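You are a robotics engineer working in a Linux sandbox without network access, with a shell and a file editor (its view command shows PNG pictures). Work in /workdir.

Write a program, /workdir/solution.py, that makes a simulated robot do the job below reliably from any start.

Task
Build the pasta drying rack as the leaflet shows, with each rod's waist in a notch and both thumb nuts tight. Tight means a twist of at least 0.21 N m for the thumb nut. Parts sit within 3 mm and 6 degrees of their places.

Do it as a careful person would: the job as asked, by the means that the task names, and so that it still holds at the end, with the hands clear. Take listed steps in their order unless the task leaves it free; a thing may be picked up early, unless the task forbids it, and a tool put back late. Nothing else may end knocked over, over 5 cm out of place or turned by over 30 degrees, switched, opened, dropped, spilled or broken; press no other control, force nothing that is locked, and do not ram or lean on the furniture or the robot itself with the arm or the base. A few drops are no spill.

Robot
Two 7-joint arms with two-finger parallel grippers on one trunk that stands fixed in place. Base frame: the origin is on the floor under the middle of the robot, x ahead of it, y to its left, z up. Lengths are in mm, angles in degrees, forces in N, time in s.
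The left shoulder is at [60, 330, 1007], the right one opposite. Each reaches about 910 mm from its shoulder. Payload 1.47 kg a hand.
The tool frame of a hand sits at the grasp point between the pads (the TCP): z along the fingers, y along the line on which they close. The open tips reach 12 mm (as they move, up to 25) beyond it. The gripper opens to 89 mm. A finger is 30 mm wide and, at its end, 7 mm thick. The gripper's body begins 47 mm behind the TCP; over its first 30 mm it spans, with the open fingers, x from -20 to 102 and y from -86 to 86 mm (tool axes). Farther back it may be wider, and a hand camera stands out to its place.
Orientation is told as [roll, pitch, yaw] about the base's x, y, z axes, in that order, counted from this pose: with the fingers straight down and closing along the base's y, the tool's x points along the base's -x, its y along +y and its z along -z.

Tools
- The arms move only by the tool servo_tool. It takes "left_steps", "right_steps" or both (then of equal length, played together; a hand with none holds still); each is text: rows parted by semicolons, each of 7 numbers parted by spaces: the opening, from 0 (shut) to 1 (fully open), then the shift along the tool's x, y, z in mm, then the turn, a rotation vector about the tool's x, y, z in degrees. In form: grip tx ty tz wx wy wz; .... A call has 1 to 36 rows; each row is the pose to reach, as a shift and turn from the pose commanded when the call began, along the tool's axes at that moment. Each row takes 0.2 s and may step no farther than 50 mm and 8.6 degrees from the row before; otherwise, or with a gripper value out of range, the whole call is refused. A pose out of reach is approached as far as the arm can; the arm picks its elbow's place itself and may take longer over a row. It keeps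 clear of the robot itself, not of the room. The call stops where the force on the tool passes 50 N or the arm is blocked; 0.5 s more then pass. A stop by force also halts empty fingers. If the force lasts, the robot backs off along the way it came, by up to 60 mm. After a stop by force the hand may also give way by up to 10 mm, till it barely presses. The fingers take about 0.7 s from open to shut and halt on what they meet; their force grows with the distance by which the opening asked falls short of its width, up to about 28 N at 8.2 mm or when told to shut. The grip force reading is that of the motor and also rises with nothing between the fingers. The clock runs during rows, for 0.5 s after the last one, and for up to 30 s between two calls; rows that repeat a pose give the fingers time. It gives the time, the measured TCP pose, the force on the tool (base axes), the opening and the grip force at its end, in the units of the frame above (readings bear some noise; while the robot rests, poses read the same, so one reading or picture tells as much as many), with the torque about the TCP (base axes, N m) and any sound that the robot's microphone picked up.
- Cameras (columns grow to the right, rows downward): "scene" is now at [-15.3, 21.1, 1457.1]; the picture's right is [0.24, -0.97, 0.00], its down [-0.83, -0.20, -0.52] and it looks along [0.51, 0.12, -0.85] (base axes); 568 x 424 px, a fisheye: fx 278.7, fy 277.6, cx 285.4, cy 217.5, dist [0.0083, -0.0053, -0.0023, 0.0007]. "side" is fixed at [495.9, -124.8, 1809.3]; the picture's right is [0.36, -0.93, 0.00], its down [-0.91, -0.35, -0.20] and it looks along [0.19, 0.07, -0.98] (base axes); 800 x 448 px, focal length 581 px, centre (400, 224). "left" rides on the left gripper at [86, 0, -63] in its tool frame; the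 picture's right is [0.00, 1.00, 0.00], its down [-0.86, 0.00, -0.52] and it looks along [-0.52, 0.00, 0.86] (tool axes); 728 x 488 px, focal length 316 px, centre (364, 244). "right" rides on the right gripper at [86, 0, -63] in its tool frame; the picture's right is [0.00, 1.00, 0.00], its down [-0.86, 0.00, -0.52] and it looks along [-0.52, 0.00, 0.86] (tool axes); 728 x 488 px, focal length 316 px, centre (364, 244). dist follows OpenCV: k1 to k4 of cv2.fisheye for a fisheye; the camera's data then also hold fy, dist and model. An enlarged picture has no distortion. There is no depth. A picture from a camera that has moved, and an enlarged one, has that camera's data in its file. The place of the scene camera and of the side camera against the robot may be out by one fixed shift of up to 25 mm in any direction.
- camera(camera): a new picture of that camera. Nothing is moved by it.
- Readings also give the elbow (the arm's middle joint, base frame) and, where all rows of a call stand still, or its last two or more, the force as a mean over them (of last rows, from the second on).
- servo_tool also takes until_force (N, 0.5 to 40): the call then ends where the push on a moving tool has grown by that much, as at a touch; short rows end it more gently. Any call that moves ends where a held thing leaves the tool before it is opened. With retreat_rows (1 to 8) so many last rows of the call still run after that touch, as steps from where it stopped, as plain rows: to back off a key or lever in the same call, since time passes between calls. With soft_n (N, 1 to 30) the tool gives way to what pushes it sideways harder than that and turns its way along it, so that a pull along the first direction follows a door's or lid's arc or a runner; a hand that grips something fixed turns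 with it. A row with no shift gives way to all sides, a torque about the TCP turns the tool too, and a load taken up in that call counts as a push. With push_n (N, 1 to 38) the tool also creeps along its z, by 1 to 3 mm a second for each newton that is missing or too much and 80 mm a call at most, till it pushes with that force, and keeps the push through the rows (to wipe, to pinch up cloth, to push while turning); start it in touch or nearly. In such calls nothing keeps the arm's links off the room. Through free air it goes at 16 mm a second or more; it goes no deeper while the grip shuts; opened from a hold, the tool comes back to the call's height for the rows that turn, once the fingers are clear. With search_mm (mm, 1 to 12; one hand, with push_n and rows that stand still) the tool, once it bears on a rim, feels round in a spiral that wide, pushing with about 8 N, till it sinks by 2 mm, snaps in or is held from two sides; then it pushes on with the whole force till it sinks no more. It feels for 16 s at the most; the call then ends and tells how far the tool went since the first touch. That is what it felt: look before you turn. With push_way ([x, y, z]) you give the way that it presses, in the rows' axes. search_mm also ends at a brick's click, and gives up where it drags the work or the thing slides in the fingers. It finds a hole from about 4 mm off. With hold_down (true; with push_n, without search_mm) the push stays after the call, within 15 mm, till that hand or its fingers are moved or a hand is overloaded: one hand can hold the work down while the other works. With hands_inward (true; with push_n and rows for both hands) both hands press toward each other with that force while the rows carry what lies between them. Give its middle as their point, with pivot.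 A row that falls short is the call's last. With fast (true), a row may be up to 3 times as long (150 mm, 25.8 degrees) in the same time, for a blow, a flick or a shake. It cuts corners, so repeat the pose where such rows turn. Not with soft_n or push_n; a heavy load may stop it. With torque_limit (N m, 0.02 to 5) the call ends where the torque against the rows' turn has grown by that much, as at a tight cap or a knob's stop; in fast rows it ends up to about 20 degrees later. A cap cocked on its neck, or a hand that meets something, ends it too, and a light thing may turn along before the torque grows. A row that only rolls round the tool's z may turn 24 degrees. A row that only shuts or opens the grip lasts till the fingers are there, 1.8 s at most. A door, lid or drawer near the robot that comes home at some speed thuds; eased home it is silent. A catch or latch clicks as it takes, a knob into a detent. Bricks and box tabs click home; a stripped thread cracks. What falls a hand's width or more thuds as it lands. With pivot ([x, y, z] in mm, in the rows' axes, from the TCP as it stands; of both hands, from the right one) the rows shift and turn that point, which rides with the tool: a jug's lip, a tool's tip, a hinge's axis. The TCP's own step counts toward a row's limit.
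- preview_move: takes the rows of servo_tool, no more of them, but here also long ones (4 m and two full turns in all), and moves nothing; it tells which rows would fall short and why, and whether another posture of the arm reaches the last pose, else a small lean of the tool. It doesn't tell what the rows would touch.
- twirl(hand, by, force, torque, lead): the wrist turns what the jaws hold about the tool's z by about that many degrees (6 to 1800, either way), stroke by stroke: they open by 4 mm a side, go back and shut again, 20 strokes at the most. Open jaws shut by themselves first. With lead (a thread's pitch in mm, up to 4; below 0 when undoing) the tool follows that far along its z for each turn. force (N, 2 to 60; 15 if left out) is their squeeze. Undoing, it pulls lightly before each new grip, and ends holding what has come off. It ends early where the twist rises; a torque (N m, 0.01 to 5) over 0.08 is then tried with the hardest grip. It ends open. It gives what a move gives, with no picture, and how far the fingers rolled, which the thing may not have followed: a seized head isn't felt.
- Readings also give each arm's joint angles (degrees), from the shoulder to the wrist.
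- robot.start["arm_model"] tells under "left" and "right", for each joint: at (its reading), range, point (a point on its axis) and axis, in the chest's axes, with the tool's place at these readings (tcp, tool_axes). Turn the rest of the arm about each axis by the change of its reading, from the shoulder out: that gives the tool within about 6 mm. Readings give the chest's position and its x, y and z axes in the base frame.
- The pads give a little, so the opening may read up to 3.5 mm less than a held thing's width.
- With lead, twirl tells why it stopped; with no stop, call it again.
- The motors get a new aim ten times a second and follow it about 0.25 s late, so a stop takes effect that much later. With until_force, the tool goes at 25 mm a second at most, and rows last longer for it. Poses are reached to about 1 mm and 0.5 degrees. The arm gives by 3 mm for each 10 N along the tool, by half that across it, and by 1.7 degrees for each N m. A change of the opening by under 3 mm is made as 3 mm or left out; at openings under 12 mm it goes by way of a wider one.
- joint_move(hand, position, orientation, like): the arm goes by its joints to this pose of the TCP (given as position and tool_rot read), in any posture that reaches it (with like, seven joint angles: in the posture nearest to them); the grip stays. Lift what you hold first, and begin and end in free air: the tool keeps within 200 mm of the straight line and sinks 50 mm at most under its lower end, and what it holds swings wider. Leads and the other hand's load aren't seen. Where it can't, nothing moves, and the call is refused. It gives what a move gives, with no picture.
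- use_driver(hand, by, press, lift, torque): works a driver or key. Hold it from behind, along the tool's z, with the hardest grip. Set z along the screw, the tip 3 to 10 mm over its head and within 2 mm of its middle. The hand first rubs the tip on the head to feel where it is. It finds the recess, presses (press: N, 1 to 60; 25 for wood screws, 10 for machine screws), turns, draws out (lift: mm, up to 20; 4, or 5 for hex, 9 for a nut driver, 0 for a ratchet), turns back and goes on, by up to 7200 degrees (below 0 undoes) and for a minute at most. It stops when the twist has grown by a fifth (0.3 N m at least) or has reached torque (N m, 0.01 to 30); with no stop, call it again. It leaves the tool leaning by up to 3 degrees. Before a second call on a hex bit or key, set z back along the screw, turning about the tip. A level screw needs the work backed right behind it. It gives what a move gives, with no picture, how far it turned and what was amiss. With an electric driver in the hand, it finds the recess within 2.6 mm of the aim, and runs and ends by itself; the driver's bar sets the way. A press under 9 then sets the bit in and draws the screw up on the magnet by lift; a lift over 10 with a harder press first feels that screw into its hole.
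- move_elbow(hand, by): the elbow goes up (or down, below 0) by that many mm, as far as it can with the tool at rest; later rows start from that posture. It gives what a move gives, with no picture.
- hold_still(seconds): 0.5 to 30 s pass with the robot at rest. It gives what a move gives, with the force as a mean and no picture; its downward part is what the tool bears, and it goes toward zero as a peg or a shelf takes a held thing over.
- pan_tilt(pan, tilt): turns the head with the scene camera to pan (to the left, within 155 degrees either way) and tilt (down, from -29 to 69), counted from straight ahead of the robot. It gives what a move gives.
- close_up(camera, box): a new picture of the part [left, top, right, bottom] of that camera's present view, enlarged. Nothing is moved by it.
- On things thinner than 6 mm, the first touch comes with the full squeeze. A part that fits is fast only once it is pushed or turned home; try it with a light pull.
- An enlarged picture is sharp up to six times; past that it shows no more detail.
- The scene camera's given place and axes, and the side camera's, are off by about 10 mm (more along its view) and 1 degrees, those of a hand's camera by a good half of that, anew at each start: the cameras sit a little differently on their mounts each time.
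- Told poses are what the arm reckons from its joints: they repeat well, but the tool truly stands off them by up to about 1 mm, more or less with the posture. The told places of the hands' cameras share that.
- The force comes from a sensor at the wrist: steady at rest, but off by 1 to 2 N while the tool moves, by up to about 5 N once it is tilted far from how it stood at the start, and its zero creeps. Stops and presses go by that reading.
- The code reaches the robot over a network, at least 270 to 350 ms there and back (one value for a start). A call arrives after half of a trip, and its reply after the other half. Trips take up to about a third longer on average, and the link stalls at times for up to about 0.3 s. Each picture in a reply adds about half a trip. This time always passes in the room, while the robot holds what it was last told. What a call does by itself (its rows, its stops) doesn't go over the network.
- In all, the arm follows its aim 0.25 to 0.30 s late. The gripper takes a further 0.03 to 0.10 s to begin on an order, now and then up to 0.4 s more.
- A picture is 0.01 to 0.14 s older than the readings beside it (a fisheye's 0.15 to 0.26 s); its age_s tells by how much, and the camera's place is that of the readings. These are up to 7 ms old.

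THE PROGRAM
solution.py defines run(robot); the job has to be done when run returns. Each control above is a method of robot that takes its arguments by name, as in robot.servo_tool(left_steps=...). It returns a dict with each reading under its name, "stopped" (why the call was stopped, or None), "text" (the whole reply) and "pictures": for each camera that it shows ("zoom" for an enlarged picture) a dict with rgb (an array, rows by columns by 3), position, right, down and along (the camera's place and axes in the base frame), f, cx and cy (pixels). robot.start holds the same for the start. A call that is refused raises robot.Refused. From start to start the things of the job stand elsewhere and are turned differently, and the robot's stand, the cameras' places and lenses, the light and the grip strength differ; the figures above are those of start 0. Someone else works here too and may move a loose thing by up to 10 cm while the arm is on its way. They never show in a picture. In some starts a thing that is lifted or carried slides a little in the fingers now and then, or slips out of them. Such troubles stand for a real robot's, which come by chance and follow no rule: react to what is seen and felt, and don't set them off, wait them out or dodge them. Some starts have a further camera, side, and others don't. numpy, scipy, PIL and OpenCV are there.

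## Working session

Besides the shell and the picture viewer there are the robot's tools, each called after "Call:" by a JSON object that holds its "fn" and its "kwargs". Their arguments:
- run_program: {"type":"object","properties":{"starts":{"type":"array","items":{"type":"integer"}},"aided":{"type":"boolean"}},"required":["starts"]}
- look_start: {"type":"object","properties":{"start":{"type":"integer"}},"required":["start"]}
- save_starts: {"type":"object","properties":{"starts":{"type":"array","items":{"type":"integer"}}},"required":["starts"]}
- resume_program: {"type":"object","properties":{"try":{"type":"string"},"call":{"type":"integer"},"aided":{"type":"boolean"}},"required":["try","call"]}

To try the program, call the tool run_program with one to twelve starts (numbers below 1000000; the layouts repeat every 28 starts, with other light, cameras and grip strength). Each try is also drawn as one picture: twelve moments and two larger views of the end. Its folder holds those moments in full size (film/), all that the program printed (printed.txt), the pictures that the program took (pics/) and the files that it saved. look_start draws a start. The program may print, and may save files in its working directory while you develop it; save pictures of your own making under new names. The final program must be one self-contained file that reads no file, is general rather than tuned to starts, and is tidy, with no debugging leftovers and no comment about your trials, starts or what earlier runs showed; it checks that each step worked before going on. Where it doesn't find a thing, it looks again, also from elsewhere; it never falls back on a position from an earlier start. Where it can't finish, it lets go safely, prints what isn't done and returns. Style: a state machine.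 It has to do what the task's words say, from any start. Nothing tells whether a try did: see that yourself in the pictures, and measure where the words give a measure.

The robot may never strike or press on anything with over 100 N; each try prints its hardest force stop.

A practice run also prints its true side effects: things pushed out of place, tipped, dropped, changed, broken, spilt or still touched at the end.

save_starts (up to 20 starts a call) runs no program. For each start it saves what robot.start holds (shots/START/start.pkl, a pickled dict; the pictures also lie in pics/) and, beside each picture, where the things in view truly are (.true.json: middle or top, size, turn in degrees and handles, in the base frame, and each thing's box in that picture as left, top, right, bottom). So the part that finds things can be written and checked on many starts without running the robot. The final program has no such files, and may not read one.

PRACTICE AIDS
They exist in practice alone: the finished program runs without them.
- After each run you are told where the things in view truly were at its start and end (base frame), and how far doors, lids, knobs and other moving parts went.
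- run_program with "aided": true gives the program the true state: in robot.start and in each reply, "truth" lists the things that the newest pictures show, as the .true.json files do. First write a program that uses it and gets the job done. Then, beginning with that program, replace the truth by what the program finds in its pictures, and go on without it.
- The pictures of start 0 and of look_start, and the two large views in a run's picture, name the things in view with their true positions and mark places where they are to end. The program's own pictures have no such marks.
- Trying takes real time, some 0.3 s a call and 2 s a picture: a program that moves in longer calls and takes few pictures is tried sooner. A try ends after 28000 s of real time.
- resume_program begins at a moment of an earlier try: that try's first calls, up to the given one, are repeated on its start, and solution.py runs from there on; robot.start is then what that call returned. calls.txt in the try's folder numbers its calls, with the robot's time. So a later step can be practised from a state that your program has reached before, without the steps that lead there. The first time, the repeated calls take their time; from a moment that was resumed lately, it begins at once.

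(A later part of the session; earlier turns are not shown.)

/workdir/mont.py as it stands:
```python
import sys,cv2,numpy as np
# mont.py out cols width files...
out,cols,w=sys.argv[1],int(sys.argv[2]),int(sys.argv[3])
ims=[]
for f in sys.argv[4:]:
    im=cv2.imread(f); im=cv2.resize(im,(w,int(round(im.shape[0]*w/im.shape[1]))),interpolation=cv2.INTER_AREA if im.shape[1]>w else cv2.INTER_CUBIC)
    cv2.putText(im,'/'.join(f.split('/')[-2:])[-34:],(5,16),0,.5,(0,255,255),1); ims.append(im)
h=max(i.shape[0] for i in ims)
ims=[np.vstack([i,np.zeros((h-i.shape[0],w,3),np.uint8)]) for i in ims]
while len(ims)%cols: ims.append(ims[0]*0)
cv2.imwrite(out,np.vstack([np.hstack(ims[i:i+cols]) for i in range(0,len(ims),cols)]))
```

```bash
cd /workdir && cat dev_core.py t2.py && cat src/x_lib.py
```

```text
import pickle,sys,glob
src=open('/workdir/src/a_geometry.py').read()+open('/workdir/src/b_shapes.py').read()
exec(src)
DOWN=np.diag([-1.,1.,-1.,1.])
def told_pose(read,h):
    T=shift(read[h+'_position']);T[:3,:3]=Rotation.from_euler('xyz',read[h+'_tool_rot'],degrees=True).as_matrix();return T@DOWN
NOM=np.eye(4);a=np.radians(31.15);NOM[:3,:3]=np.array([[0,1,0],[-np.cos(a),0,-np.sin(a)],[-np.sin(a),0,np.cos(a)]]).T;NOM[:3,3]=[86,0,-63]
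def told_cam(p):
    T=shift(p['position']);T[:3,:3]=Rotation.from_matrix(np.array([p['right'],p['down'],p['along']]).T).as_matrix();return T
class V:
    def __init__(s,pic,pose):
        s.pose=pose;s.f=pic['f'];s.c=np.array([pic['cx'],pic['cy']])-0.5
        s.img=cv2.GaussianBlur(pic['rgb'].astype(np.float32),(0,0),0.7)
        x=s.img;lum=x.mean(2);sat=(x.max(2)-x.min(2))/(lum+1)
        w=np.median(x[(lum>np.percentile(lum,55))&(sat<0.3)],0)
        L=np.log(x/w+0.04);warm=L[...,0]-L[...,2];hue=(L[...,1]-L[...,2])/np.maximum(warm,1e-3)
        s.mat={'dark':ramp(warm,.1,.22)*ramp(hue,.47,.37),'light':ramp(warm,.15,.3)*ramp(hue,.35,.45)*ramp(hue,.72,.62),'board':ramp(warm,-.06,-.14)*ramp(warm,-.7,-.5),'black':ramp(lum/w.mean(),.36,.24)}
    def project(s,P,pose=None):
        q=carry(inverse(s.pose if pose is None else pose),P);return s.c+s.f*q[:,:2]/q[:,2:]
def samp(img,u): return cv2.remap(img.astype(np.float32),u[...,0].astype(np.float32),u[...,1].astype(np.float32),cv2.INTER_CUBIC,borderMode=cv2.BORDER_REPLICATE)
def measure(v,E,T,material,reach):
    P=carry(T,E[:,:3]);R=T[:3,:3];t,na,nb=E[:,3:6]@R.T,E[:,6:9]@R.T,E[:,9:12]@R.T
    eye=unit(v.pose[:3,3]-P);fa,fb=(eye*na).sum(1),(eye*nb).sum(1)
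    outline=(fa>0)!=(fb>0);ok=outline|((E[:,12]>0)&(fa>0))
    u=v.project(P);H,W=v.img.shape[:2]
    ok&=(u[:,0]>3)&(u[:,0]<W-4)&(u[:,1]>3)&(u[:,1]<H-4)
    d=unit(v.project(P+.1*t)-u);n=np.c_[-d[:,1],d[:,0]]
    first=np.where(outline,fa>0,na[:,2]>=nb[:,2])[:,None]
    face,other=np.where(first,na,nb),np.where(first,nb,na)
    out=np.where(outline[:,None],na+nb,other-face*(other*face).sum(1,keepdims=True))
    n*=np.sign(((v.project(P+.1*unit(out))-u)*n).sum(1))[:,None]
    idx=np.flatnonzero(ok);u,n,outline=u[idx],n[idx],outline[idx]
    if not len(idx): return idx,u,n,np.zeros((0,1)),np.zeros((0,1))
    s=np.arange(-reach-3,reach+3.1,.5);pos=u[:,None]+s[None,:,None]*n[:,None]
    col=samp(v.img,pos);m=np.clip(samp(v.mat[material],pos),0,1)
    g=np.linalg.norm(col[:,2:]-col[:,:-2],axis=2);g=np.pad(g,((0,0),(1,1)))
    c=slice(5,-5);l,r=g[:,4:-6],g[:,6:-4];gc=g[:,c]
    peak=(gc>l)&(gc>=r);off=s[c]+.25*(r-l)/np.maximum(2*gc-l-r,1e-3)
    mi,mo=m[:,1:-9],m[:,9:-1];li,lo=col[:,1:-9].mean(2),col[:,9:-1].mean(2)
    pol=np.where(outline[:,None],1-.7*mo,np.where(li>lo,1,.3))
    st=peak*gc**2/(gc**2+12**2)*(.05+.95*mi)*pol
    return idx,u,n,off,st
def fit(views,E,T,material,free,reach=12):
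    free=np.array(free,float)
    for rc in (reach,min(reach,5),2.5,2.5):
        Js,Os,Ss=[],[],[]
        for v in views:
            idx,u,n,off,st=measure(v,E,T,material,rc)
            if not len(idx):continue
            J=np.stack([((v.project(carry(T@(shift(d[:3])@spin(d[3:])),E[idx,:3]))-u)*n).sum(1)/.01 for d in np.eye(6)*.01],1)
            Js.append(J);Os.append(off);Ss.append(st)
        J,O,S=np.vstack(Js),np.vstack(Os),np.vstack(Ss);d=np.zeros(6)
        for sg in np.geomspace(rc/2,.6,8):
            w=S*np.exp(-.5*((O-(J@d)[:,None])/sg)**2);tot=w.sum(1);tg=(w*O).sum(1)/(tot+1e-9);W=tot/(tot+.15)/sg**2
            d=np.linalg.solve((J.T*W)@J+np.diag(1/(free+1e-4)**2),J.T@(W*tg))
        T=T@shift(d[:3])@spin(d[3:])
    return T,float(np.mean(tot>.2))
def draw(v,E,T,material,im):
    idx,u,n,off,st=measure(v,E,T,material,2.5)
    good=(st*np.exp(-.5*(off/.7)**2)).sum(1)>.2
    k=im.shape[1]/v.img.shape[1]
    for p,g in zip(u,good): cv2.circle(im,tuple(((p+.5)*k).astype(int)),1,(0,255,0) if g else (0,0,255),-1)
SH={'pasta rack base':BASE,'square post':POST,'notched beam':BEAM,'clamp rail':RAIL,'drying rod':ROD}
def truth_pose(t):
    yaw=t['yaw']+(90 if t['name'] in('square post','drying rod') else 0)
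    T=shift(t['centre'])@turn(Z,yaw)
    return T@shift(-20,0,0) if t['name']=='square post' else T
from dev_core import *
from scipy.optimize import least_squares
res={}
for st in (2,8,18,4):
  for h in ('right','left'):
    ds=[pickle.load(open(f,'rb')) for f in sorted(glob.glob(f'runs/010_start{st}/?_{h}_*.pkl'))]
    tr=ds[0]['truth'];tr=tr if isinstance(tr,list) else tr['things']
    allt={}
    for d in ds:
        for t in d['truth']: allt[(t['name'],tuple(t['centre']))]=t
    th=[t for t in allt.values() if t['name'] in SH and (t['name']!='drying rod' or h=='left')]
    Ts=[truth_pose(t) for t in th]
    for mode in ('cam','tool'):
        told=[told_cam(d['pic']) if mode=='cam' else told_pose(d['read'],h)@NOM for d in ds]
        vs=[V(d['pic'],T) for d,T in zip(ds,told)]
        # coarse: per-view fit on the base
        b=[i for i,t in enumerate(th) if t['name']=='pasta rack base'][0]
        Ms=[]
        for v,T in zip(vs,told):
            try: Tb,q=fit([v],BASE.edges,Ts[b],'dark',[8,8,8,.5,.5,1],30)
            except Exception: continue
            if q>.6: Ms.append((v,Tb))
        C=BASE.edges[::20,:3]
        x=least_squares(lambda x:np.concatenate([(v.project(carry(Tb,C))-v.project(carry(Ts[b],C),v.pose@shift(x[:3])@spin(x[3:]))).ravel() for v,Tb in Ms]),np.zeros(6),loss='soft_l1').x
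        x=np.r_[x,np.zeros(3*len(th)+1),np.zeros(6*len(vs))]
        no=len(th)
        def unpack(x):
            M=shift(x[:3])@spin(x[3:6]);o=x[6:6+3*no].reshape(-1,3);e=x[7+3*no:].reshape(-1,6)
            return [T@inverse(NOM)@shift(k[:3])@spin(k[3:])@NOM@M for T,k in zip(told,e)],[shift(a[0],a[1],x[6+3*no])@T@turn(Z,a[2]) for a,T in zip(o,Ts)],e
        for it,rc in enumerate((6,4,2.5,2.5)):
            cams,objs,e=unpack(x);obs=[]
            for i,v in enumerate(vs):
                v.pose=cams[i]
                for j,t in enumerate(th):
                    sh=SH[t['name']];idx,u,n,off,s=measure(v,sh.edges,objs[j],sh.material,rc)
                    if len(idx)<10:continue
                    w=s*np.exp(-.5*(off/(rc/2))**2);k=w.argmax(1);a=np.arange(len(k));g=w[a,k]>.25
                    obs.append((i,j,sh.edges[idx[g],:3],(u+off[a,k][:,None]*n)[g],n[g]))
            def f(x):
                cams,objs,e=unpack(x)
                return np.concatenate([((vs[i].project(carry(objs[j],P),cams[i])-u)*n).sum(1) for i,j,P,u,n in obs]+[(e/np.array([.5,.5,.5,.06,.06,.06])).ravel()*3])
            for _ in range(2):
                r=f(x);J=np.stack([(f(x+d*1e-3)-r)/1e-3 for d in np.eye(len(x))],1)
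                w=1/(1+(r/.5)**2);w[-6*len(vs):]=1
                x=x-np.linalg.solve((J.T*w)@J+1e-6*np.eye(len(x)),J.T@(w*r))
        cams,objs,e=unpack(x);r=f(x)
        print(st,h,mode,'mount',x[:6].round(2),'dz %.2f'%x[6+3*no],'med %.2f'%np.median(abs(r)),'e rms',e.std(0).round(2),'base',(objs[b][:3,3]-Ts[b][:3,3]).round(1),flush=True)
        res[st,h,mode]=dict(x=x,cams=cams,objs=objs,names=[t['name'] for t in th],e=e)
pickle.dump(res,open('ba.pkl','wb'))
import numpy as np, cv2, pickle, os, time
from scipy.spatial.transform import Rotation as Rot
from scipy.optimize import least_squares
R0=np.diag([-1.,1.,-1.])
def rot(axis,deg):
    a=np.asarray(axis,float); return Rot.from_rotvec(a/np.linalg.norm(a)*np.radians(deg)).as_matrix()
X,Y,Z=np.eye(3)
def from_rpy(r): return Rot.from_euler('xyz',r,degrees=True).as_matrix()@R0
def to_rpy(R): return Rot.from_matrix(R@R0).as_euler('xyz',degrees=True)
def tool(yaw=0,lean=0,az=None):
    """camera on far side at yaw 0; lean outward about azimuth az"""
    az=yaw if az is None else az
    return rot(rot(Z,az)@Y,-lean)@rot(Z,yaw+180)@R0
class Kin:
    def __init__(s,m,chest):
        s.at=np.array(m['at']);s.rng=np.array(m['range']);s.pt=np.array(m['point'])+chest;s.ax=np.array(m['axis']);s.ax/=np.linalg.norm(s.ax,axis=1)[:,None]
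        s.tcp=np.array(m['tcp'])+chest; s.R=Rot.from_matrix(np.array(m['tool_axes']).T).as_matrix()
    def fk(s,q):
        R=np.eye(3);t=np.zeros(3);pts=[];axs=[]
        Rs=Rot.from_rotvec(s.ax*np.radians(q-s.at)[:,None]).as_matrix()
        for i in range(7):
            pts.append(R@s.pt[i]+t);axs.append(R@s.ax[i])
            t=t+R@(s.pt[i]-Rs[i]@s.pt[i]);R=R@Rs[i]
        return R@s.tcp+t,R@s.R,np.array(pts),np.array(axs)
    def ik(s,p,R,q0,w=0.02):
        def f(q):
            a,b,_,_=s.fk(q)
            return np.r_[a-p,Rot.from_matrix(b@R.T).as_rotvec()*300,w*(q-q0)*np.array([1,.2,2,.2,1,.2,.2])]
        r=least_squares(f,np.clip(q0,s.rng[:,0]+3,s.rng[:,1]-3),bounds=(s.rng[:,0]+2,s.rng[:,1]-2))
        return r.x,np.linalg.norm(r.fun[:6])
class Rig:
    def __init__(s,robot):
        s.r=robot;s.last=robot.start;s.grip={'left':1.,'right':1.};s.n=0
        if 'arm_model' in robot.start:
            s.kin={h:Kin(robot.start['arm_model'][h],np.array([0,0,1007.])) for h in s.grip}
        s.log=[]
    def call(s,name,**k):
        r=getattr(s.r,name)(**k);s.n+=1
        if 'left_position' in r: s.last=r
        return r
    def pose(s,h): return np.array(s.last[h+'_position']),from_rpy(s.last[h+'_tool_rot'])
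    def jm(s,h,p,R,like=(0,30,0,100,0,70,0)):
        q,e=s.kin[h].ik(np.array(p,float),R,np.array(like,float))
        print('jm',h,p,np.round(q),round(e,2))
        r=s.call('joint_move',hand=h,position=[float(v) for v in p],orientation=[float(v) for v in to_rpy(R)],like=[float(v) for v in q])
        print('   ->',r[h+'_position'],r[h+'_tool_rot'],r[h+'_joint angles'],r['stopped'],r['time_s']);return r
    def move(s,h,p=None,R=None,grip=None,step=40,astep=8,hold=0,**k):
        p0,Ra=s.pose(h);p=p0 if p is None else np.array(p,float);R=Ra if R is None else R
        if grip is not None:s.grip[h]=grip
        d=Ra.T@(p-p0);w=np.degrees(Rot.from_matrix(Ra.T@R).as_rotvec())
        n=int(max(1,np.ceil(np.linalg.norm(d)/step),np.ceil(np.linalg.norm(w)/astep)))
        rows=[np.r_[s.grip[h],d*i/n,w*i/n] for i in range(1,n+1)]; rows+=[rows[-1]]*hold
        r=s.call('servo_tool',**{h+'_steps':';'.join(' '.join('%.3f'%v for v in x) for x in rows)},**k)
        print('mv',h,np.round(p,1),'->',r[h+'_position'],r[h+'_tool_rot'],'F',r[h+'_force'],'w',r[h+'_gripper_width'],r[h+'_finger_force'],r[h+'_joint angles'],r['stopped'],r['time_s']);return r
    def shot(s,cam,name,box=None):
        r=s.call('camera',camera=cam) if box is None else s.call('close_up',camera=cam,box=[int(v) for v in box])
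        p=r['pictures'][cam if box is None else 'zoom']
        cv2.imwrite(name+'.png',p['rgb'][:,:,::-1])
        pickle.dump(dict(pic=p,cam=cam,read={k:v for k,v in s.last.items() if k!='pictures'},truth=r.get('truth')),open(name+'.pkl','wb'))
        return p
def proj(p,P):
    d=np.array(P,float)-p['position'];z=d@p['along']
    return np.stack([p['cx']+p['f']*(d@p['right'])/z,p['cy']+p['f']*(d@p['down'])/z],-1)
```

```bash
cd /workdir && cat src/e3.py src/e4.py src/e5.py src/e6.py; cat tab.py; python3 tab.py | head -80
```

```text
def show(g,*names):
    r=g.call('camera',camera='side');T=r['truth'];T=T if isinstance(T,list) else T['things']
    for t in T:
        if t['name'] in names: print('   T',t['name'],t['centre'],t['yaw'],t['tilt'],t['foot_top_z'])
    return T
def rel(g,h,d,n=1,grip=None,hold=0,**k):
    p,R=g.pose(h)
    if grip is not None:g.grip[h]=grip
    d=R.T@np.array(d,float)
    rows=[np.r_[g.grip[h],d*i/n,0,0,0] for i in range(1,n+1)]; rows+=[rows[-1]]*hold
    if 'push_way' in k: k['push_way']=[float(v) for v in R.T@np.array(k['push_way'],float)]
    r=g.call('servo_tool',**{h+'_steps':';'.join(' '.join('%.3f'%v for v in x) for x in rows)},**k)
    print('rel',h,k,'->',r[h+'_position'],r[h+'_tool_rot'],'F',r[h+'_force'],r[h+'_ft_torque'],'w',r[h+'_gripper_width'],r[h+'_finger_force'],r['stopped'],r['time_s'])
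    print('      ',[l for l in r['text'].split('\n') if not l.startswith(('left_','right_','chest','head','time'))]);return r
def run(robot):
    g=Rig(robot)
    g.call('pan_tilt',pan=-8,tilt=50)
    h='right'
    g.jm('left',[450,350,1050],tool(0,0))
    g.jm(h,[600,-150,950],tool(0,0))
    R=tool(0,42); 
    edge=np.array([837,-49,768.])
    tcp=edge-R@np.array([-15,0,-2.])+[0,0,2]
    g.jm(h,tcp+[12,0,50],R)
    g.move(h,tcp+[12,0,0],R,until_force=5)
    rel(g,h,[-160,0,0],n=20)
    rel(g,h,[30,0,40],n=3)
    T=show(g,'pasta rack base')
    b=[t for t in T if t['name']=='pasta rack base'][0]
    c=np.array(b['centre']);yaw=b['yaw']+90
    for y,sg in ((-358,1),(-408,-1)):
        g.jm(h,[700,y,850],tool(0,0))
        g.move(h,[700,y,783],tool(0,0),grip=.45)
        g.move(h,grip=0,hold=4)
        g.move(h,[680,y,930],tool(0,0))
        m=c+rot(Z,yaw)@np.array([0,118*sg,0]);R=tool(90+yaw,90)
        p=m-R@np.array([0,0,12.]);p[2]=768+115.5+40
        g.move(h,p,R);g.move(h,p,R)
        g.shot(h,f'post{sg}')
        show(g,'square post')
        rel(g,h,[0,0,-35],n=3)
        rel(g,h,[0,0,-35],n=10,until_force=6)
        rel(g,h,[0,0,0],n=5,push_n=20,push_way=[0,0,-1],search_mm=4)
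        show(g,'square post','pasta rack base')
        rel(g,h,[0,0,0],n=4,grip=.6)
        g.move(h,g.pose(h)[0]-R@np.array([0,0,70.])+[0,0,10])
        show(g,'square post','pasta rack base')
        g.move(h,[600,m[1]-150,1080],tool(0,0))
    print('calls',g.n)
    for i,sg in enumerate((1,-1)):
        m=c+rot(Z,yaw)@np.array([0,118*sg,0]);m[2]=990
        R=tool(0,31);p=m+[0,0,150]-R@np.array([86,0,-63.])
        g.jm(h,p,R);g.shot(h,f'top{i}');g.shot(h,f'topz{i}',[304,204,424,284])
    print('calls',g.n)
def show(g,*names):
    r=g.call('camera',camera='side');T=r['truth'];T=T if isinstance(T,list) else T['things']
    for t in T:
        if t['name'] in names: print('   T',t['name'],t['centre'],t['yaw'],t['tilt'],t['foot_top_z'])
    return T
def rel(g,h,d,n=1,grip=None,hold=0,**k):
    p,R=g.pose(h)
    if grip is not None:g.grip[h]=grip
    d=R.T@np.array(d,float)
    rows=[np.r_[g.grip[h],d*i/n,0,0,0] for i in range(1,n+1)]; rows+=[rows[-1]]*hold
    if 'push_way' in k: k['push_way']=[float(v) for v in R.T@np.array(k['push_way'],float)]
    r=g.call('servo_tool',**{h+'_steps':';'.join(' '.join('%.3f'%v for v in x) for x in rows)},**k)
    print('rel',h,k,'->',r[h+'_position'],r[h+'_tool_rot'],'F',r[h+'_force'],r[h+'_ft_torque'],'w',r[h+'_gripper_width'],r[h+'_finger_force'],r['stopped'],r['time_s'])
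    print('      ',[l for l in r['text'].split('\n') if not l.startswith(('left_','right_','chest','head','time'))]);return r

def run(robot):
    robot.start['arm_model']=pickle.load(open('/workdir/shots/0/start.pkl','rb'))['arm_model']
    g=Rig(robot); h='right'
    c=np.array([623,-50.5,0]);yaw=-0.5;B=rot(Z,yaw)
    def bar(name,y,ztop,depth,zseat):
        L=10;R=tool(0,L)
        corner=np.array([-13,0,24.5]) # lowest
        G=np.array([735,y,ztop-depth])-R@np.array([0,0,25.])+[0,0,2]
        g.jm(h,G+[0,0,60],R);g.move(h,G,R,grip=.55);g.move(h,G,R)
        g.move(h,grip=0,hold=3);g.shot(h,name+'_grip')
        p,R=g.pose(h);loc=R.T@(np.array([705,y,ztop])-p)
        g.move(h,p+[-40,0,250],R);show(g,name)
        R2=rot(Z,90+yaw)@R
        top=c+[0,0,991+12+(ztop-760)]
        g.move(h,top-R2@loc,R2);g.move(h,top-R2@loc,R2)
        g.shot(h,name+'_over');show(g,name)
        rel(g,h,[0,0,-(12+991-zseat+3)],n=12,until_force=5)
        g.shot(h,name+'_touch');show(g,name)
        if g.pose(h)[0][2]+(R2@loc)[2]>zseat+ztop-760+8:
            rel(g,h,[0,0,0],n=5,push_n=10,push_way=[0,0,-1],search_mm=4)
            show(g,name)
        rel(g,h,[0,0,0],n=4,grip=.55)
        rel(g,h,[0,0,70],n=3)
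        show(g,name,'square post','drying rod','pasta rack base')
        g.shot(h,name+'_done')
        g.move(h,[550,-400,1100],tool(0,0))
    bar('notched beam',-246,780,14,951)
    print('calls',g.n)
    h='left'
    T=[t for t in show(g) if t['name']=='drying rod']
    for i,t in enumerate(T[:3]):
        L=20;Q=rot(Z,t['yaw']+90);R=Q@tool(0,L);C=np.array(t['centre'])
        G=C+Q@np.array([-45,0,-6])-R@np.array([0,0,25.])
        g.jm(h,G+[0,0,60],R);g.move(h,G,R,grip=.26);g.move(h,G,R)
        g.move(h,grip=0,hold=3);g.shot(h,f'rod{i}_grip')
        p,R=g.pose(h);loc=R.T@(C-p)
        g.move(h,p+[-40,0,260],R)
        R2=B@Q.T@R;N=c+B@np.array([0,-91+26*i,967+20])
        g.move(h,N-R2@loc+[0,0,30],R2);g.move(h,N-R2@loc,R2);g.move(h,N-R2@loc,R2)
        g.shot(h,f'rod{i}_over')
        rel(g,h,[0,0,-26],n=10,until_force=2)
        g.shot(h,f'rod{i}_touch')
        rel(g,h,[0,0,0],n=4,grip=.21)
        rel(g,h,[0,0,60],n=3)
        g.shot(h,f'rod{i}_done');show(g,'drying rod')
    g.move(h,[450,350,1100],tool(0,0))
    print('calls',g.n)
    h='right'
    bar('clamp rail',-304,772,8,971)
    print('calls',g.n)
def show(g,*names):
    r=g.call('camera',camera='side');T=r['truth'];T=T if isinstance(T,list) else T['things']
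    for t in T:
        if t['name'] in names: print('   T',t['name'],t['centre'],t['yaw'],t['tilt'],t['foot_top_z'])
    return T
def rel(g,h,d,n=1,grip=None,hold=0,**k):
    p,R=g.pose(h)
    if grip is not None:g.grip[h]=grip
    d=R.T@np.array(d,float)
    rows=[np.r_[g.grip[h],d*i/n,0,0,0] for i in range(1,n+1)]; rows+=[rows[-1]]*hold
    if 'push_way' in k: k['push_way']=[float(v) for v in R.T@np.array(k['push_way'],float)]
    r=g.call('servo_tool',**{h+'_steps':';'.join(' '.join('%.3f'%v for v in x) for x in rows)},**k)
    print('rel',h,k,'->',r[h+'_position'],r[h+'_tool_rot'],'F',r[h+'_force'],r[h+'_ft_torque'],'w',r[h+'_gripper_width'],r[h+'_finger_force'],r['stopped'],r['time_s'])
    print('      ',[l for l in r['text'].split('\n') if not l.startswith(('left_','right_','chest','head','time'))]);return r

def run(robot):
    robot.start['arm_model']=pickle.load(open('/workdir/shots/0/start.pkl','rb'))['arm_model']
    g=Rig(robot); h='right'
    c=np.array([623,-50.5,0]);yaw=-0.5;B=rot(Z,yaw)
    def bar(name,y,ztop,depth,zseat):
        L=10;R=tool(0,L)
        corner=np.array([-13,0,24.5]) # lowest
        G=np.array([735,y,ztop-depth])-R@np.array([0,0,25.])+[0,0,2]
        g.jm(h,G+[0,0,60],R);g.move(h,G,R,grip=.55);g.move(h,G,R)
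        g.move(h,grip=0,hold=3);g.shot(h,name+'_grip')
        p,R=g.pose(h);loc=R.T@(np.array([705,y,ztop])-p)
        g.move(h,p+[-40,0,250],R);show(g,name)
        R2=rot(Z,90+yaw)@R
        top=c+[0,0,991+12+(ztop-760)]
        g.move(h,top-R2@loc,R2);g.move(h,top-R2@loc,R2)
        g.shot(h,name+'_over');show(g,name)
        rel(g,h,[0,0,-(12+991-zseat+3)],n=12,until_force=5)
        g.shot(h,name+'_touch');show(g,name)
        if g.pose(h)[0][2]+(R2@loc)[2]>zseat+ztop-760+8:
            rel(g,h,[0,0,0],n=5,push_n=10,push_way=[0,0,-1],search_mm=4)
            show(g,name)
        rel(g,h,[0,0,0],n=4,grip=.55)
        rel(g,h,[0,0,70],n=3)
        show(g,name,'square post','drying rod','pasta rack base')
        g.shot(h,name+'_done')
        g.move(h,[550,-400,1100],tool(0,0))
    print('calls',g.n)
    h='left'
    T=[t for t in show(g) if t['name']=='drying rod']
    for i,t in enumerate(T):
        L=20;Q=rot(Z,t['yaw']+90);R=Q@tool(0,L);C=np.array(t['centre'])
        G=C+Q@np.array([-45,0,-6])-R@np.array([0,0,25.])
        g.move(h,[G[0]-40,G[1],1060],R);g.move(h,G+[0,0,40],R,grip=.26);g.move(h,G,R,grip=.26);g.move(h,G,R)
        g.move(h,grip=0,hold=3)
        p,R=g.pose(h);loc=R.T@(C-p)
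        g.move(h,p+[-40,0,260],R)
        R2=B@Q.T@R;N=c+B@np.array([0,-94.5+27*i,967+20])
        g.move(h,N-R2@loc+[0,0,30],R2);g.move(h,N-R2@loc,R2);g.move(h,N-R2@loc,R2)
        rel(g,h,[0,0,-26],n=10,until_force=2)
        rel(g,h,[0,0,0],n=4,grip=.21)
        rel(g,h,[0,0,60],n=3)
    g.shot(h,'rods');g.move(h,[450,350,1100],tool(0,0));show(g,'drying rod')
    print('calls',g.n)
    h='right'
    bar('clamp rail',-304,772,8,971)
    print('calls',g.n)

    R=tool(-10,22);N=np.array([776,-511,748.])
    G=N+[0,0,-1]-R@np.array([-3,0,24.])
    g.move(h,G+[0,0,80],R,grip=.5);g.move(h,G+[0,0,20],R);g.move(h,G,R,until_force=5);g.move(h,grip=0,hold=3);g.shot(h,'nut_grip')
    p,R=g.pose(h);g.move(h,p+[0,0,50],R);g.move(h,p+[-150,-20,10],R);rel(g,h,[0,0,-14],n=7,until_force=3);rel(g,h,[0,0,0],n=3,grip=.45);rel(g,h,[0,0,60],n=2)
    t=[t for t in show(g,'thumb nut') if t['name']=='thumb nut' and t['centre'][0]<660][0]
    R=tool(0,0);G=np.array(t['centre'])+[0,0,21.]
    g.move(h,G+[0,0,30],R);g.move(h,G,R);g.move(h,G,R);g.shot(h,'nut_pre');g.move(h,grip=0,hold=3);g.shot(h,'nut_grip2')
    p,R=g.pose(h);g.move(h,p+[0,0,280],R)
    S=c+B@np.array([0,-118,991+29+8.]);g.move(h,S+[0,0,20],R);g.move(h,S,R);g.move(h,S,R);g.shot(h,'nut_over');show(g,'thumb nut')
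    rel(g,h,[0,0,-16],n=8,until_force=3);g.shot(h,'nut_touch');show(g,'thumb nut')
    print('calls',g.n)
    for i in range(4):
        r=g.call('twirl',hand=h,by=1440,force=15,torque=0.3,lead=1.0)
        print([l for l in r['text'].split('\n') if not l.startswith(('left_','chest','head','right_joint','right_elbow'))])
        show(g,'thumb nut','pasta rack base')
        if r['stopped']:break
    g.shot(h,'nut_end');rel(g,h,[0,0,60],n=2);g.shot(h,'nut_end2')
def run(robot):
    g=Rig(robot)
    g.call('pan_tilt',pan=-8,tilt=50)
    def at(h,name,cam,R,jm=False):
        p=np.array(cam,float)-R@np.array([86,0,-63.])
        try:
            (g.jm if jm else g.move)(h,p,R)
        except robot.Refused as e:
            print('REFUSED',e);g.move(h,p,g.pose(h)[1]);g.jm(h,p,R)
        g.call('hold_still',seconds=0.5)
        g.shot(h,name)
    at('left','s_left_0',[620,300,1100],tool(0,31),True)
    at('right','s_right_0',[620,-620,1100],tool(0,31),True)
    at('right','s_right_1',[680,-400,1100],tool(0,31))
    at('right','s_right_2',[620,-180,1100],tool(0,31))
    T=g.call('camera',camera='side')['truth'];T=T if isinstance(T,list) else T['things']
    b=np.array([t for t in T if t['name']=='pasta rack base'][0]['centre'])
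    for h in ('right','left'):
        if h=='left':
            g.move('right',[450,-450,1100],tool(0,0))
            at('left','s_left_1',[680,60,1100],tool(0,31))
        sg=1 if h=='right' else -1
        y0=b[1]+(-60 if h=='right' else 170)
        for i,(dx,dy,z,hd,lean,az) in enumerate([(-30,0,1050,0,31,0),(-150,0,1000,0,45,0),(-30,-60,1000,0,20,0),(-100,0,1100,60,30,20),(-100,0,1020,110,30,40),(-120,-40,1050,-60,30,0),(-120,0,1000,-110,35,-10),(0,-80,980,0,40,30),(-60,0,1150,0,25,0)]):
            R=tool(sg*hd,lean,sg*az)
            p=np.array([b[0]+dx-40,y0+sg*dy,z-100]);cam=p+R@np.array([86,0,-63.])
            at(h,f'c_{h}_{i}',cam,R)
    print(g.call('preview_move',left_steps='1 0 0 -50 0 0 0;1 400 0 0 0 0 0;1 0 0 0 0 0 170')['text'])
    r=g.call('preview_move',left_steps='1 0 0 -50 0 0 0');print(r)
import json,glob,pickle
for s in range(28):
    d=pickle.load(open(f'shots/{s}/start.pkl','rb'))
    T={}
    for f in glob.glob(f'shots/{s}/pics/*.true.json'):
        for t in json.load(open(f))['things']:
            T[(t['name'],tuple(t['centre']))]=t
    print('---',s,d['left_position'],d['right_position'],d['chest position'],d['head pan, tilt'],list(d['pictures']))
    rods=[t for k,t in T.items() if k[0]=='drying rod']
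    for k,t in sorted(T.items()):
        if k[0]!='drying rod': print('  ',t['name'],t['centre'],t['size'],t['yaw'],t['tilt'],t['foot_top_z'])
    print('   rods',len(rods),rods[0]['centre'],rods[0]['size'],rods[0]['yaw'])
--- 0 [460.5, 266.7, 1042.1] [428.4, -175.4, 1077.0] [-0.2, 0.1, 1007.0] [13.7, 58.6] ['scene', 'right', 'left', 'side']
   clamp rail [705.0, -304.0, 766.0] [266.0, 26.0, 12.0] 0.0 0 [760.0, 772.0]
   notched beam [705.0, -246.0, 770.0] [266.0, 30.0, 20.0] 0.0 0 [760.0, 780.0]
   pasta rack base [762.0, -49.0, 754.0] [280.0, 150.0, 28.0] -91.0 0 [740.0, 768.0]
   rack rod board [690.0, 261.0, 754.0] [260.0, 310.0, 28.0] -82.0 0 [740.0, 768.0]
   square post [707.0, -408.0, 771.0] [22.0, 22.0, 245.0] -90.0 90 [760.0, 782.0]
   square post [707.0, -358.0, 771.0] [22.0, 22.0, 245.0] -90.0 90 [760.0, 782.0]
   thumb nut [696.0, -493.0, 753.0] [28.0, 28.0, 16.0] -1.0 90 [735.0, 771.0]
   thumb nut [776.0, -511.0, 748.0] [28.0, 28.0, 16.0] 28.0 0 [740.0, 756.0]
   rods 8 [675.0, 369.0, 768.0] [12.0, 240.0, 12.0] -82.0
--- 1 [410.0, 214.9, 1065.0] [424.5, -184.8, 1053.6] [0.1, 0.2, 1007.1] [11.5, 25.3] ['scene', 'right', 'left', 'side']
   clamp rail [696.0, -350.0, 766.0] [266.0, 26.0, 12.0] -2.0 0 [760.0, 772.0]
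   notched beam [698.0, -292.0, 770.0] [266.0, 30.0, 20.0] -2.0 0 [760.0, 780.0]
   pasta rack base [740.0, -95.0, 754.0] [280.0, 150.0, 28.0] -85.0 0 [740.0, 768.0]
   rack rod board [718.0, 214.0, 754.0] [260.0, 310.0, 28.0] -93.0 0 [740.0, 768.0]
   square post [694.0, -454.0, 771.0] [22.0, 22.0, 245.0] -92.0 90 [760.0, 782.0]
   square post [696.0, -404.0, 771.0] [22.0, 22.0, 245.0] -92.0 90 [760.0, 782.0]
   thumb nut [579.0, -513.0, 760.0] [28.0, 28.0, 16.0] 12.0 0 [752.0, 768.0]
   thumb nut [739.0, -573.0, 748.0] [28.0, 28.0, 16.0] 13.0 0 [740.0, 756.0]
   rods 8 [724.0, 322.0, 768.0] [12.0, 240.0, 12.0] -93.0
--- 2 [443.5, 132.3, 1025.7] [312.4, -640.4, 1022.3] [0.0, 0.1, 1007.0] [-6.3, 54.0] ['scene', 'right', 'left', 'side']
   clamp rail [711.0, -478.0, 766.0] [266.0, 26.0, 12.0] -2.0 0 [760.0, 772.0]
   notched beam [713.0, -420.0, 770.0] [266.0, 30.0, 20.0] -2.0 0 [760.0, 780.0]
   pasta rack base [733.0, -201.0, 754.0] [280.0, 150.0, 28.0] -91.0 0 [740.0, 768.0]
   rack rod board [695.0, 91.0, 754.0] [260.0, 310.0, 28.0] -91.0 0 [740.0, 768.0]
   square post [709.0, -582.0, 771.0] [22.0, 22.0, 245.0] -92.0 90 [760.0, 782.0]
   square post [711.0, -532.0, 771.0] [22.0, 22.0, 245.0] -92.0 90 [760.0, 782.0]
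   thumb nut [569.0, -629.0, 760.0] [28.0, 28.0, 16.0] 59.0 0 [752.0, 768.0]
   thumb nut [663.0, -640.0, 760.0] [28.0, 28.0, 16.0] -3.0 0 [752.0, 768.0]
   rods 8 [698.0, 200.0, 768.0] [12.0, 240.0, 12.0] -91.0
--- 3 [450.9, 667.2, 1047.1] [436.3, -154.8, 998.0] [0.0, 0.0, 1006.9] [-9.0, 43.2] ['scene', 'right', 'left', 'side']
   clamp rail [699.0, -398.0, 766.0] [266.0, 26.0, 12.0] -1.0 0 [760.0, 772.0]
   notched beam [700.0, -340.0, 770.0] [266.0, 30.0, 20.0] -1.0 0 [760.0, 780.0]
   pasta rack base [754.0, -142.0, 754.0] [280.0, 150.0, 28.0] -86.0 0 [740.0, 768.0]
   square post [700.0, -502.0, 771.0] [22.0, 22.0, 245.0] -91.0 90 [760.0, 782.0]
   square post [701.0, -452.0, 771.0] [22.0, 22.0, 245.0] -91.0 90 [760.0, 782.0]
   thumb nut [682.0, -614.0, 748.0] [28.0, 28.0, 16.0] -9.0 0 [740.0, 756.0]
   thumb nut [747.0, -636.0, 748.0] [28.0, 28.0, 16.0] -44.0 0 [740.0, 756.0]
   rods 8 [732.0, 277.0, 768.0] [12.0, 240.0, 12.0] -98.0
--- 4 [457.8, 659.1, 1026.1] [575.9, -259.3, 998.8] [0.2, 0.1, 1006.9] [-21.2, 39.6] ['scene', 'right', 'left', 'side']
   clamp rail [727.0, -428.0, 766.0] [266.0, 26.0, 12.0] 2.0 0 [760.0, 772.0]
   notched beam [725.0, -370.0, 770.0] [266.0, 30.0, 20.0] 2.0 0 [760.0, 780.0]
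   pasta rack base [768.0, -174.0, 754.0] [280.0, 150.0, 28.0] -94.0 0 [740.0, 768.0]
   rack frame board [728.0, -474.0, 750.0] [260.0, 310.0, 20.0] -88.0 0 [740.0, 760.0]
   square post [731.0, -482.0, 771.0] [22.0, 22.0, 245.0] -88.0 90 [760.0, 782.0]
   square post [733.0, -532.0, 771.0] [22.0, 22.0, 245.0] -88.0 90 [760.0, 782.0]
   thumb nut [575.0, -250.0, 748.0] [28.0, 28.0, 16.0] 145.0 0 [740.0, 756.0]
   thumb nut [627.0, -583.0, 760.0] [28.0, 28.0, 16.0] -109.0 0 [752.0, 768.0]
   rods 8 [707.0, 276.0, 768.0] [12.0, 240.0, 12.0] -84.0
--- 5 [454.8, 663.0, 997.7] [338.6, -617.3, 1056.7] [0.0, 0.1, 1006.9] [-8.8, 56.5] ['scene', 'right', 'left', 'side']
   clamp rail [717.0, -404.0, 766.0] [266.0, 26.0, 12.0] -5.0 0 [760.0, 772.0]
   notched beam [722.0, -347.0, 770.0] [266.0, 30.0, 20.0] -5.0 0 [760.0, 780.0]
   pasta rack base [745.0, -147.0, 754.0] [280.0, 150.0, 28.0] -89.0 0 [740.0, 768.0]
   square post [711.0, -508.0, 771.0] [22.0, 22.0, 245.0] -95.0 90 [760.0, 782.0]
   square post [715.0, -458.0, 771.0] [22.0, 22.0, 245.0] -95.0 90 [760.0, 782.0]
   thumb nut [716.0, -650.0, 748.0] [28.0, 28.0, 16.0] -144.0 0 [740.0, 756.0]
   thumb nut [780.0, -573.0, 760.0] [28.0, 28.0, 16.0] 55.0 0 [752.0, 768.0]
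   rods 8 [707.0, 263.0, 768.0] [12.0, 240.0, 12.0] -86.0
--- 6 [382.6, 566.6, 1072.1] [530.6, -302.7, 1028.4] [-0.3, -0.0, 1007.2] [-26.0, 47.0] ['scene', 'right', 'left', 'side']
   clamp rail [705.0, -454.0, 766.0] [266.0, 26.0, 12.0] 0.0 0 [760.0, 772.0]
   notched beam [705.0, -396.0, 770.0] [266.0, 30.0, 20.0] 0.0 0 [760.0, 780.0]
   pasta rack base [735.0, -200.0, 754.0] [280.0, 150.0, 28.0] -90.0 0 [740.0, 768.0]
   rack frame board [705.0, -500.0, 750.0] [260.0, 310.0, 20.0] -90.0 0 [740.0, 760.0]
   square post [707.0, -558.0, 771.0] [22.0, 22.0, 245.0] -90.0 90 [760.0, 782.0]
   square post [707.0, -508.0, 771.0] [22.0, 22.0, 245.0] -90.0 90 [760.0, 782.0]
   thumb nut [607.0, -657.0, 748.0] [28.0, 28.0, 16.0] -128.0 0 [740.0, 756.0]
   thumb nut [828.0, -615.0, 760.0] [28.0, 28.0, 16.0] -112.0 0 [752.0, 768.0]
   rods 8 [725.0, 221.0, 768.0] [12.0, 240.0, 12.0] -102.0
--- 7 [441.9, 136.5, 1033.4] [415.0, -205.4, 1064.4] [0.0, -0.1, 1007.0] [0.9, 24.3] ['scene', 'right', 'left', 'side']
   clamp rail [701.0, -446.0, 766.0] [266.0, 26.0, 12.0] -2.0 0 [760.0, 772.0]
   notched beam [703.0, -388.0, 770.0] [266.0, 30.0, 20.0] -2.0 0 [760.0, 780.0]
   pasta rack base [764.0, -195.0, 754.0] [280.0, 150.0, 28.0] -90.0 0 [740.0, 768.0]
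   rack rod board [687.0, 114.0, 754.0] [260.0, 310.0, 28.0] -91.0 0 [740.0, 768.0]
   square post [701.0, -550.0, 771.0] [22.0, 22.0, 245.0] -92.0 90 [760.0, 782.0]
   square post [702.0, -500.0, 771.0] [22.0, 22.0, 245.0] -92.0 90 [760.0, 782.0]
   thumb nut [554.0, -599.0, 760.0] [28.0, 28.0, 16.0] 43.0 0 [752.0, 768.0]
   thumb nut [746.0, -655.0, 748.0] [28.0, 28.0, 16.0] 71.0 0 [740.0, 756.0]
   rods 8 [689.0, 223.0, 768.0] [12.0, 240.0, 12.0] -91.0
--- 8 [451.1, 100.9, 1014.8] [393.8, -244.0, 1095.3] [-0.2, -0.0, 1006.9] [1.4, 57.3] ['scene', 'right', 'left', 'side']
   clamp rail [728.0, -511.0, 766.0] [266.0, 26.0, 12.0] -2.0 0 [760.0, 772.0]Traceback (most recent call last):
  File "/workdir/tab.py", line 11, in <module>
    if k[0]!='drying rod': print('  ',t['name'],t['centre'],t['size'],t['yaw'],t['tilt'],t['foot_top_z'])
                           ~~~~~^^^^^^^^^^^^^^^^^^^^^^^^^^^^^^^^^^^^^^^^^^^^^^^^^^^^^^^^^^^^^^^^^^^^^^^^^
BrokenPipeError: [Errno 32] Broken pipe
```

```bash
cd /workdir && ls runs/010_start2 runs/009_start0 runs/008_start0 runs/007_start0 runs/006_start0 && python3 -c "
import pickle,glob,cv2
for st in (2,18):
  for f in sorted(glob.glob(f'runs/010_start{st}/s_*.pkl')):
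    print(f)
" && python3 mont.py v/a.png 3 640 runs/010_start2/s_right_*.png runs/010_start2/s_left_*.png runs/010_start18/s_right_0.png
```

```text
runs/006_start0:
calls.txt
film
film.png
grip_a.pkl
grip_a.png
grip_b.pkl
grip_b.png
grip_c.pkl
grip_c.png
grip_d.pkl
grip_d.png
hook.pkl
hook.png
own_b.pkl
own_b.png
pics
postgrip.pkl
postgrip.png
postpre.pkl
postpre.png
postup.pkl
postup.png
printed.txt
solution.py

runs/007_start0:
calls.txt
film
film.png
pics
post-1.pkl
post-1.png
post1.pkl
post1.png
printed.txt
solution.py
top0.pkl
top0.png
top1.pkl
top1.png
topz0.pkl
topz0.png
topz1.pkl
topz1.png

runs/008_start0:
calls.txt
clamp rail_done.pkl
clamp rail_done.png
clamp rail_grip.pkl
clamp rail_grip.png
clamp rail_over.pkl
clamp rail_over.png
clamp rail_touch.pkl
clamp rail_touch.png
film
film.png
notched beam_done.pkl
notched beam_done.png
notched beam_grip.pkl
notched beam_grip.png
notched beam_over.pkl
notched beam_over.png
notched beam_touch.pkl
notched beam_touch.png
pics
printed.txt
rod0_done.pkl
rod0_done.png
rod0_grip.pkl
rod0_grip.png
rod0_over.pkl
rod0_over.png
rod0_touch.pkl
rod0_touch.png
rod1_done.pkl
rod1_done.png
rod1_grip.pkl
rod1_grip.png
rod1_over.pkl
rod1_over.png
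rod1_touch.pkl
rod1_touch.png
rod2_done.pkl
rod2_done.png
rod2_grip.pkl
rod2_grip.png
rod2_over.pkl
rod2_over.png
rod2_touch.pkl
rod2_touch.png
solution.py

runs/009_start0:
calls.txt
clamp rail_done.pkl
clamp rail_done.png
clamp rail_grip.pkl
clamp rail_grip.png
clamp rail_over.pkl
clamp rail_over.png
clamp rail_touch.pkl
clamp rail_touch.png
film
film.png
nut_end.pkl
nut_end.png
nut_end2.pkl
nut_end2.png
nut_grip.pkl
nut_grip.png
nut_grip2.pkl
nut_grip2.png
nut_over.pkl
nut_over.png
nut_pre.pkl
nut_pre.png
nut_touch.pkl
nut_touch.png
pics
printed.txt
rods.pkl
rods.png
solution.py

runs/010_start2:
c_left_0.pkl
c_left_0.png
c_left_1.pkl
c_left_1.png
c_left_2.pkl
c_left_2.png
c_left_3.pkl
c_left_3.png
c_left_4.pkl
c_left_4.png
c_left_5.pkl
c_left_5.png
c_left_6.pkl
c_left_6.png
c_left_7.pkl
c_left_7.png
c_left_8.pkl
c_left_8.png
c_right_0.pkl
c_right_0.png
c_right_1.pkl
c_right_1.png
c_right_2.pkl
c_right_2.png
c_right_3.pkl
c_right_3.png
c_right_4.pkl
c_right_4.png
c_right_5.pkl
c_right_5.png
c_right_6.pkl
c_right_6.png
c_right_7.pkl
c_right_7.png
c_right_8.pkl
c_right_8.png
calls.txt
film
film.png
pics
printed.txt
s_left_0.pkl
s_left_0.png
s_left_1.pkl
s_left_1.png
s_right_0.pkl
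s_right_0.png
s_right_1.pkl
s_right_1.png
s_right_2.pkl
s_right_2.png
solution.py
runs/010_start2/s_left_0.pkl
runs/010_start2/s_left_1.pkl
runs/010_start2/s_right_0.pkl
runs/010_start2/s_right_1.pkl
runs/010_start2/s_right_2.pkl
runs/010_start18/s_left_0.pkl
runs/010_start18/s_left_1.pkl
runs/010_start18/s_right_0.pkl
runs/010_start18/s_right_1.pkl
runs/010_start18/s_right_2.pkl
```

View /workdir/v/a.png

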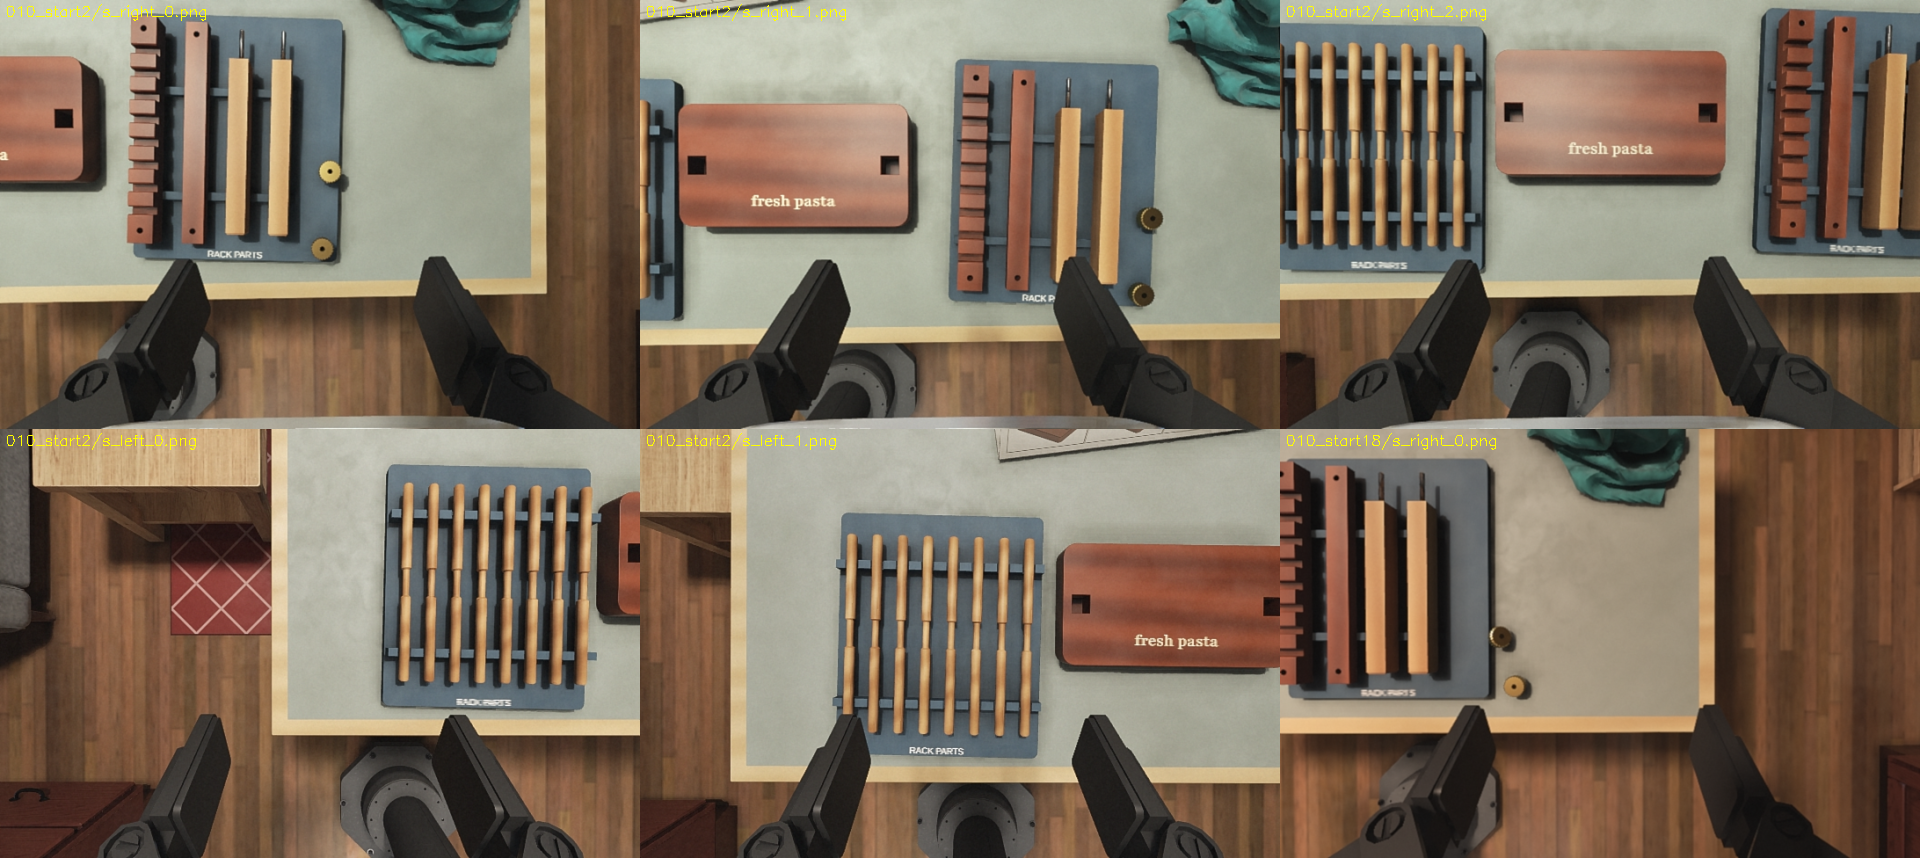

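```bash
cd /workdir && cat > t3.py <<'E'
from dev_core import *
ims=[]
for st in (2,8,18,4):
  for h in ('right','left'):
    ds=[pickle.load(open(f,'rb')) for f in sorted(glob.glob(f'runs/010_start{st}/?_{h}_*.pkl'))]
    A=np.array([d['pic']['rgb'] for d in ds]).astype(np.float32)
    lum=A.mean(3)
    m=np.percentile(lum,90,axis=0)
    print(st,h,[d['read'][h+'_gripper_width'] for d in ds])
    ims.append(np.clip(255*(m/255)**.6,0,255).astype(np.uint8))
    np.save(f'v/fing_{st}_{h}.npy',m)
im=ims[0][270:,:]
cv2.imwrite('v/a.png',np.vstack([cv2.resize(i[270:],None,fx=2.6,fy=2.6,interpolation=cv2.INTER_CUBIC) for i in (ims[0],ims[4])]))
E
python3 t3.py
```

```text
2 right [88.9, 88.9, 88.9, 88.9, 88.9, 88.9, 88.9, 88.9, 88.9, 88.9, 88.9, 88.9]
2 left [88.9, 88.9, 88.9, 88.9, 88.9, 88.9, 88.9, 88.9, 88.9, 88.9, 88.9]
8 right [88.8, 88.8, 88.8, 88.8, 88.8, 88.8, 88.8, 88.8, 88.8, 88.8, 88.8, 88.8]
8 left [88.8, 88.8, 88.8, 88.8, 88.8, 88.8, 88.8, 88.8, 88.8, 88.8, 88.8]
18 right [88.7, 88.7, 88.7, 88.7, 88.7, 88.7, 88.7, 88.7, 88.7, 88.7, 88.7, 88.7]
18 left [88.7, 88.7, 88.7, 88.7, 88.7, 88.7, 88.7, 88.7, 88.7, 88.7, 88.7]
4 right [88.7, 88.7, 88.7, 88.7, 88.7, 88.7, 88.7, 88.7, 88.7, 88.7, 88.7, 88.7]
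4 left [88.7, 88.7, 88.7, 88.7, 88.7, 88.7, 88.7, 88.7, 88.7, 88.7, 88.7]
```

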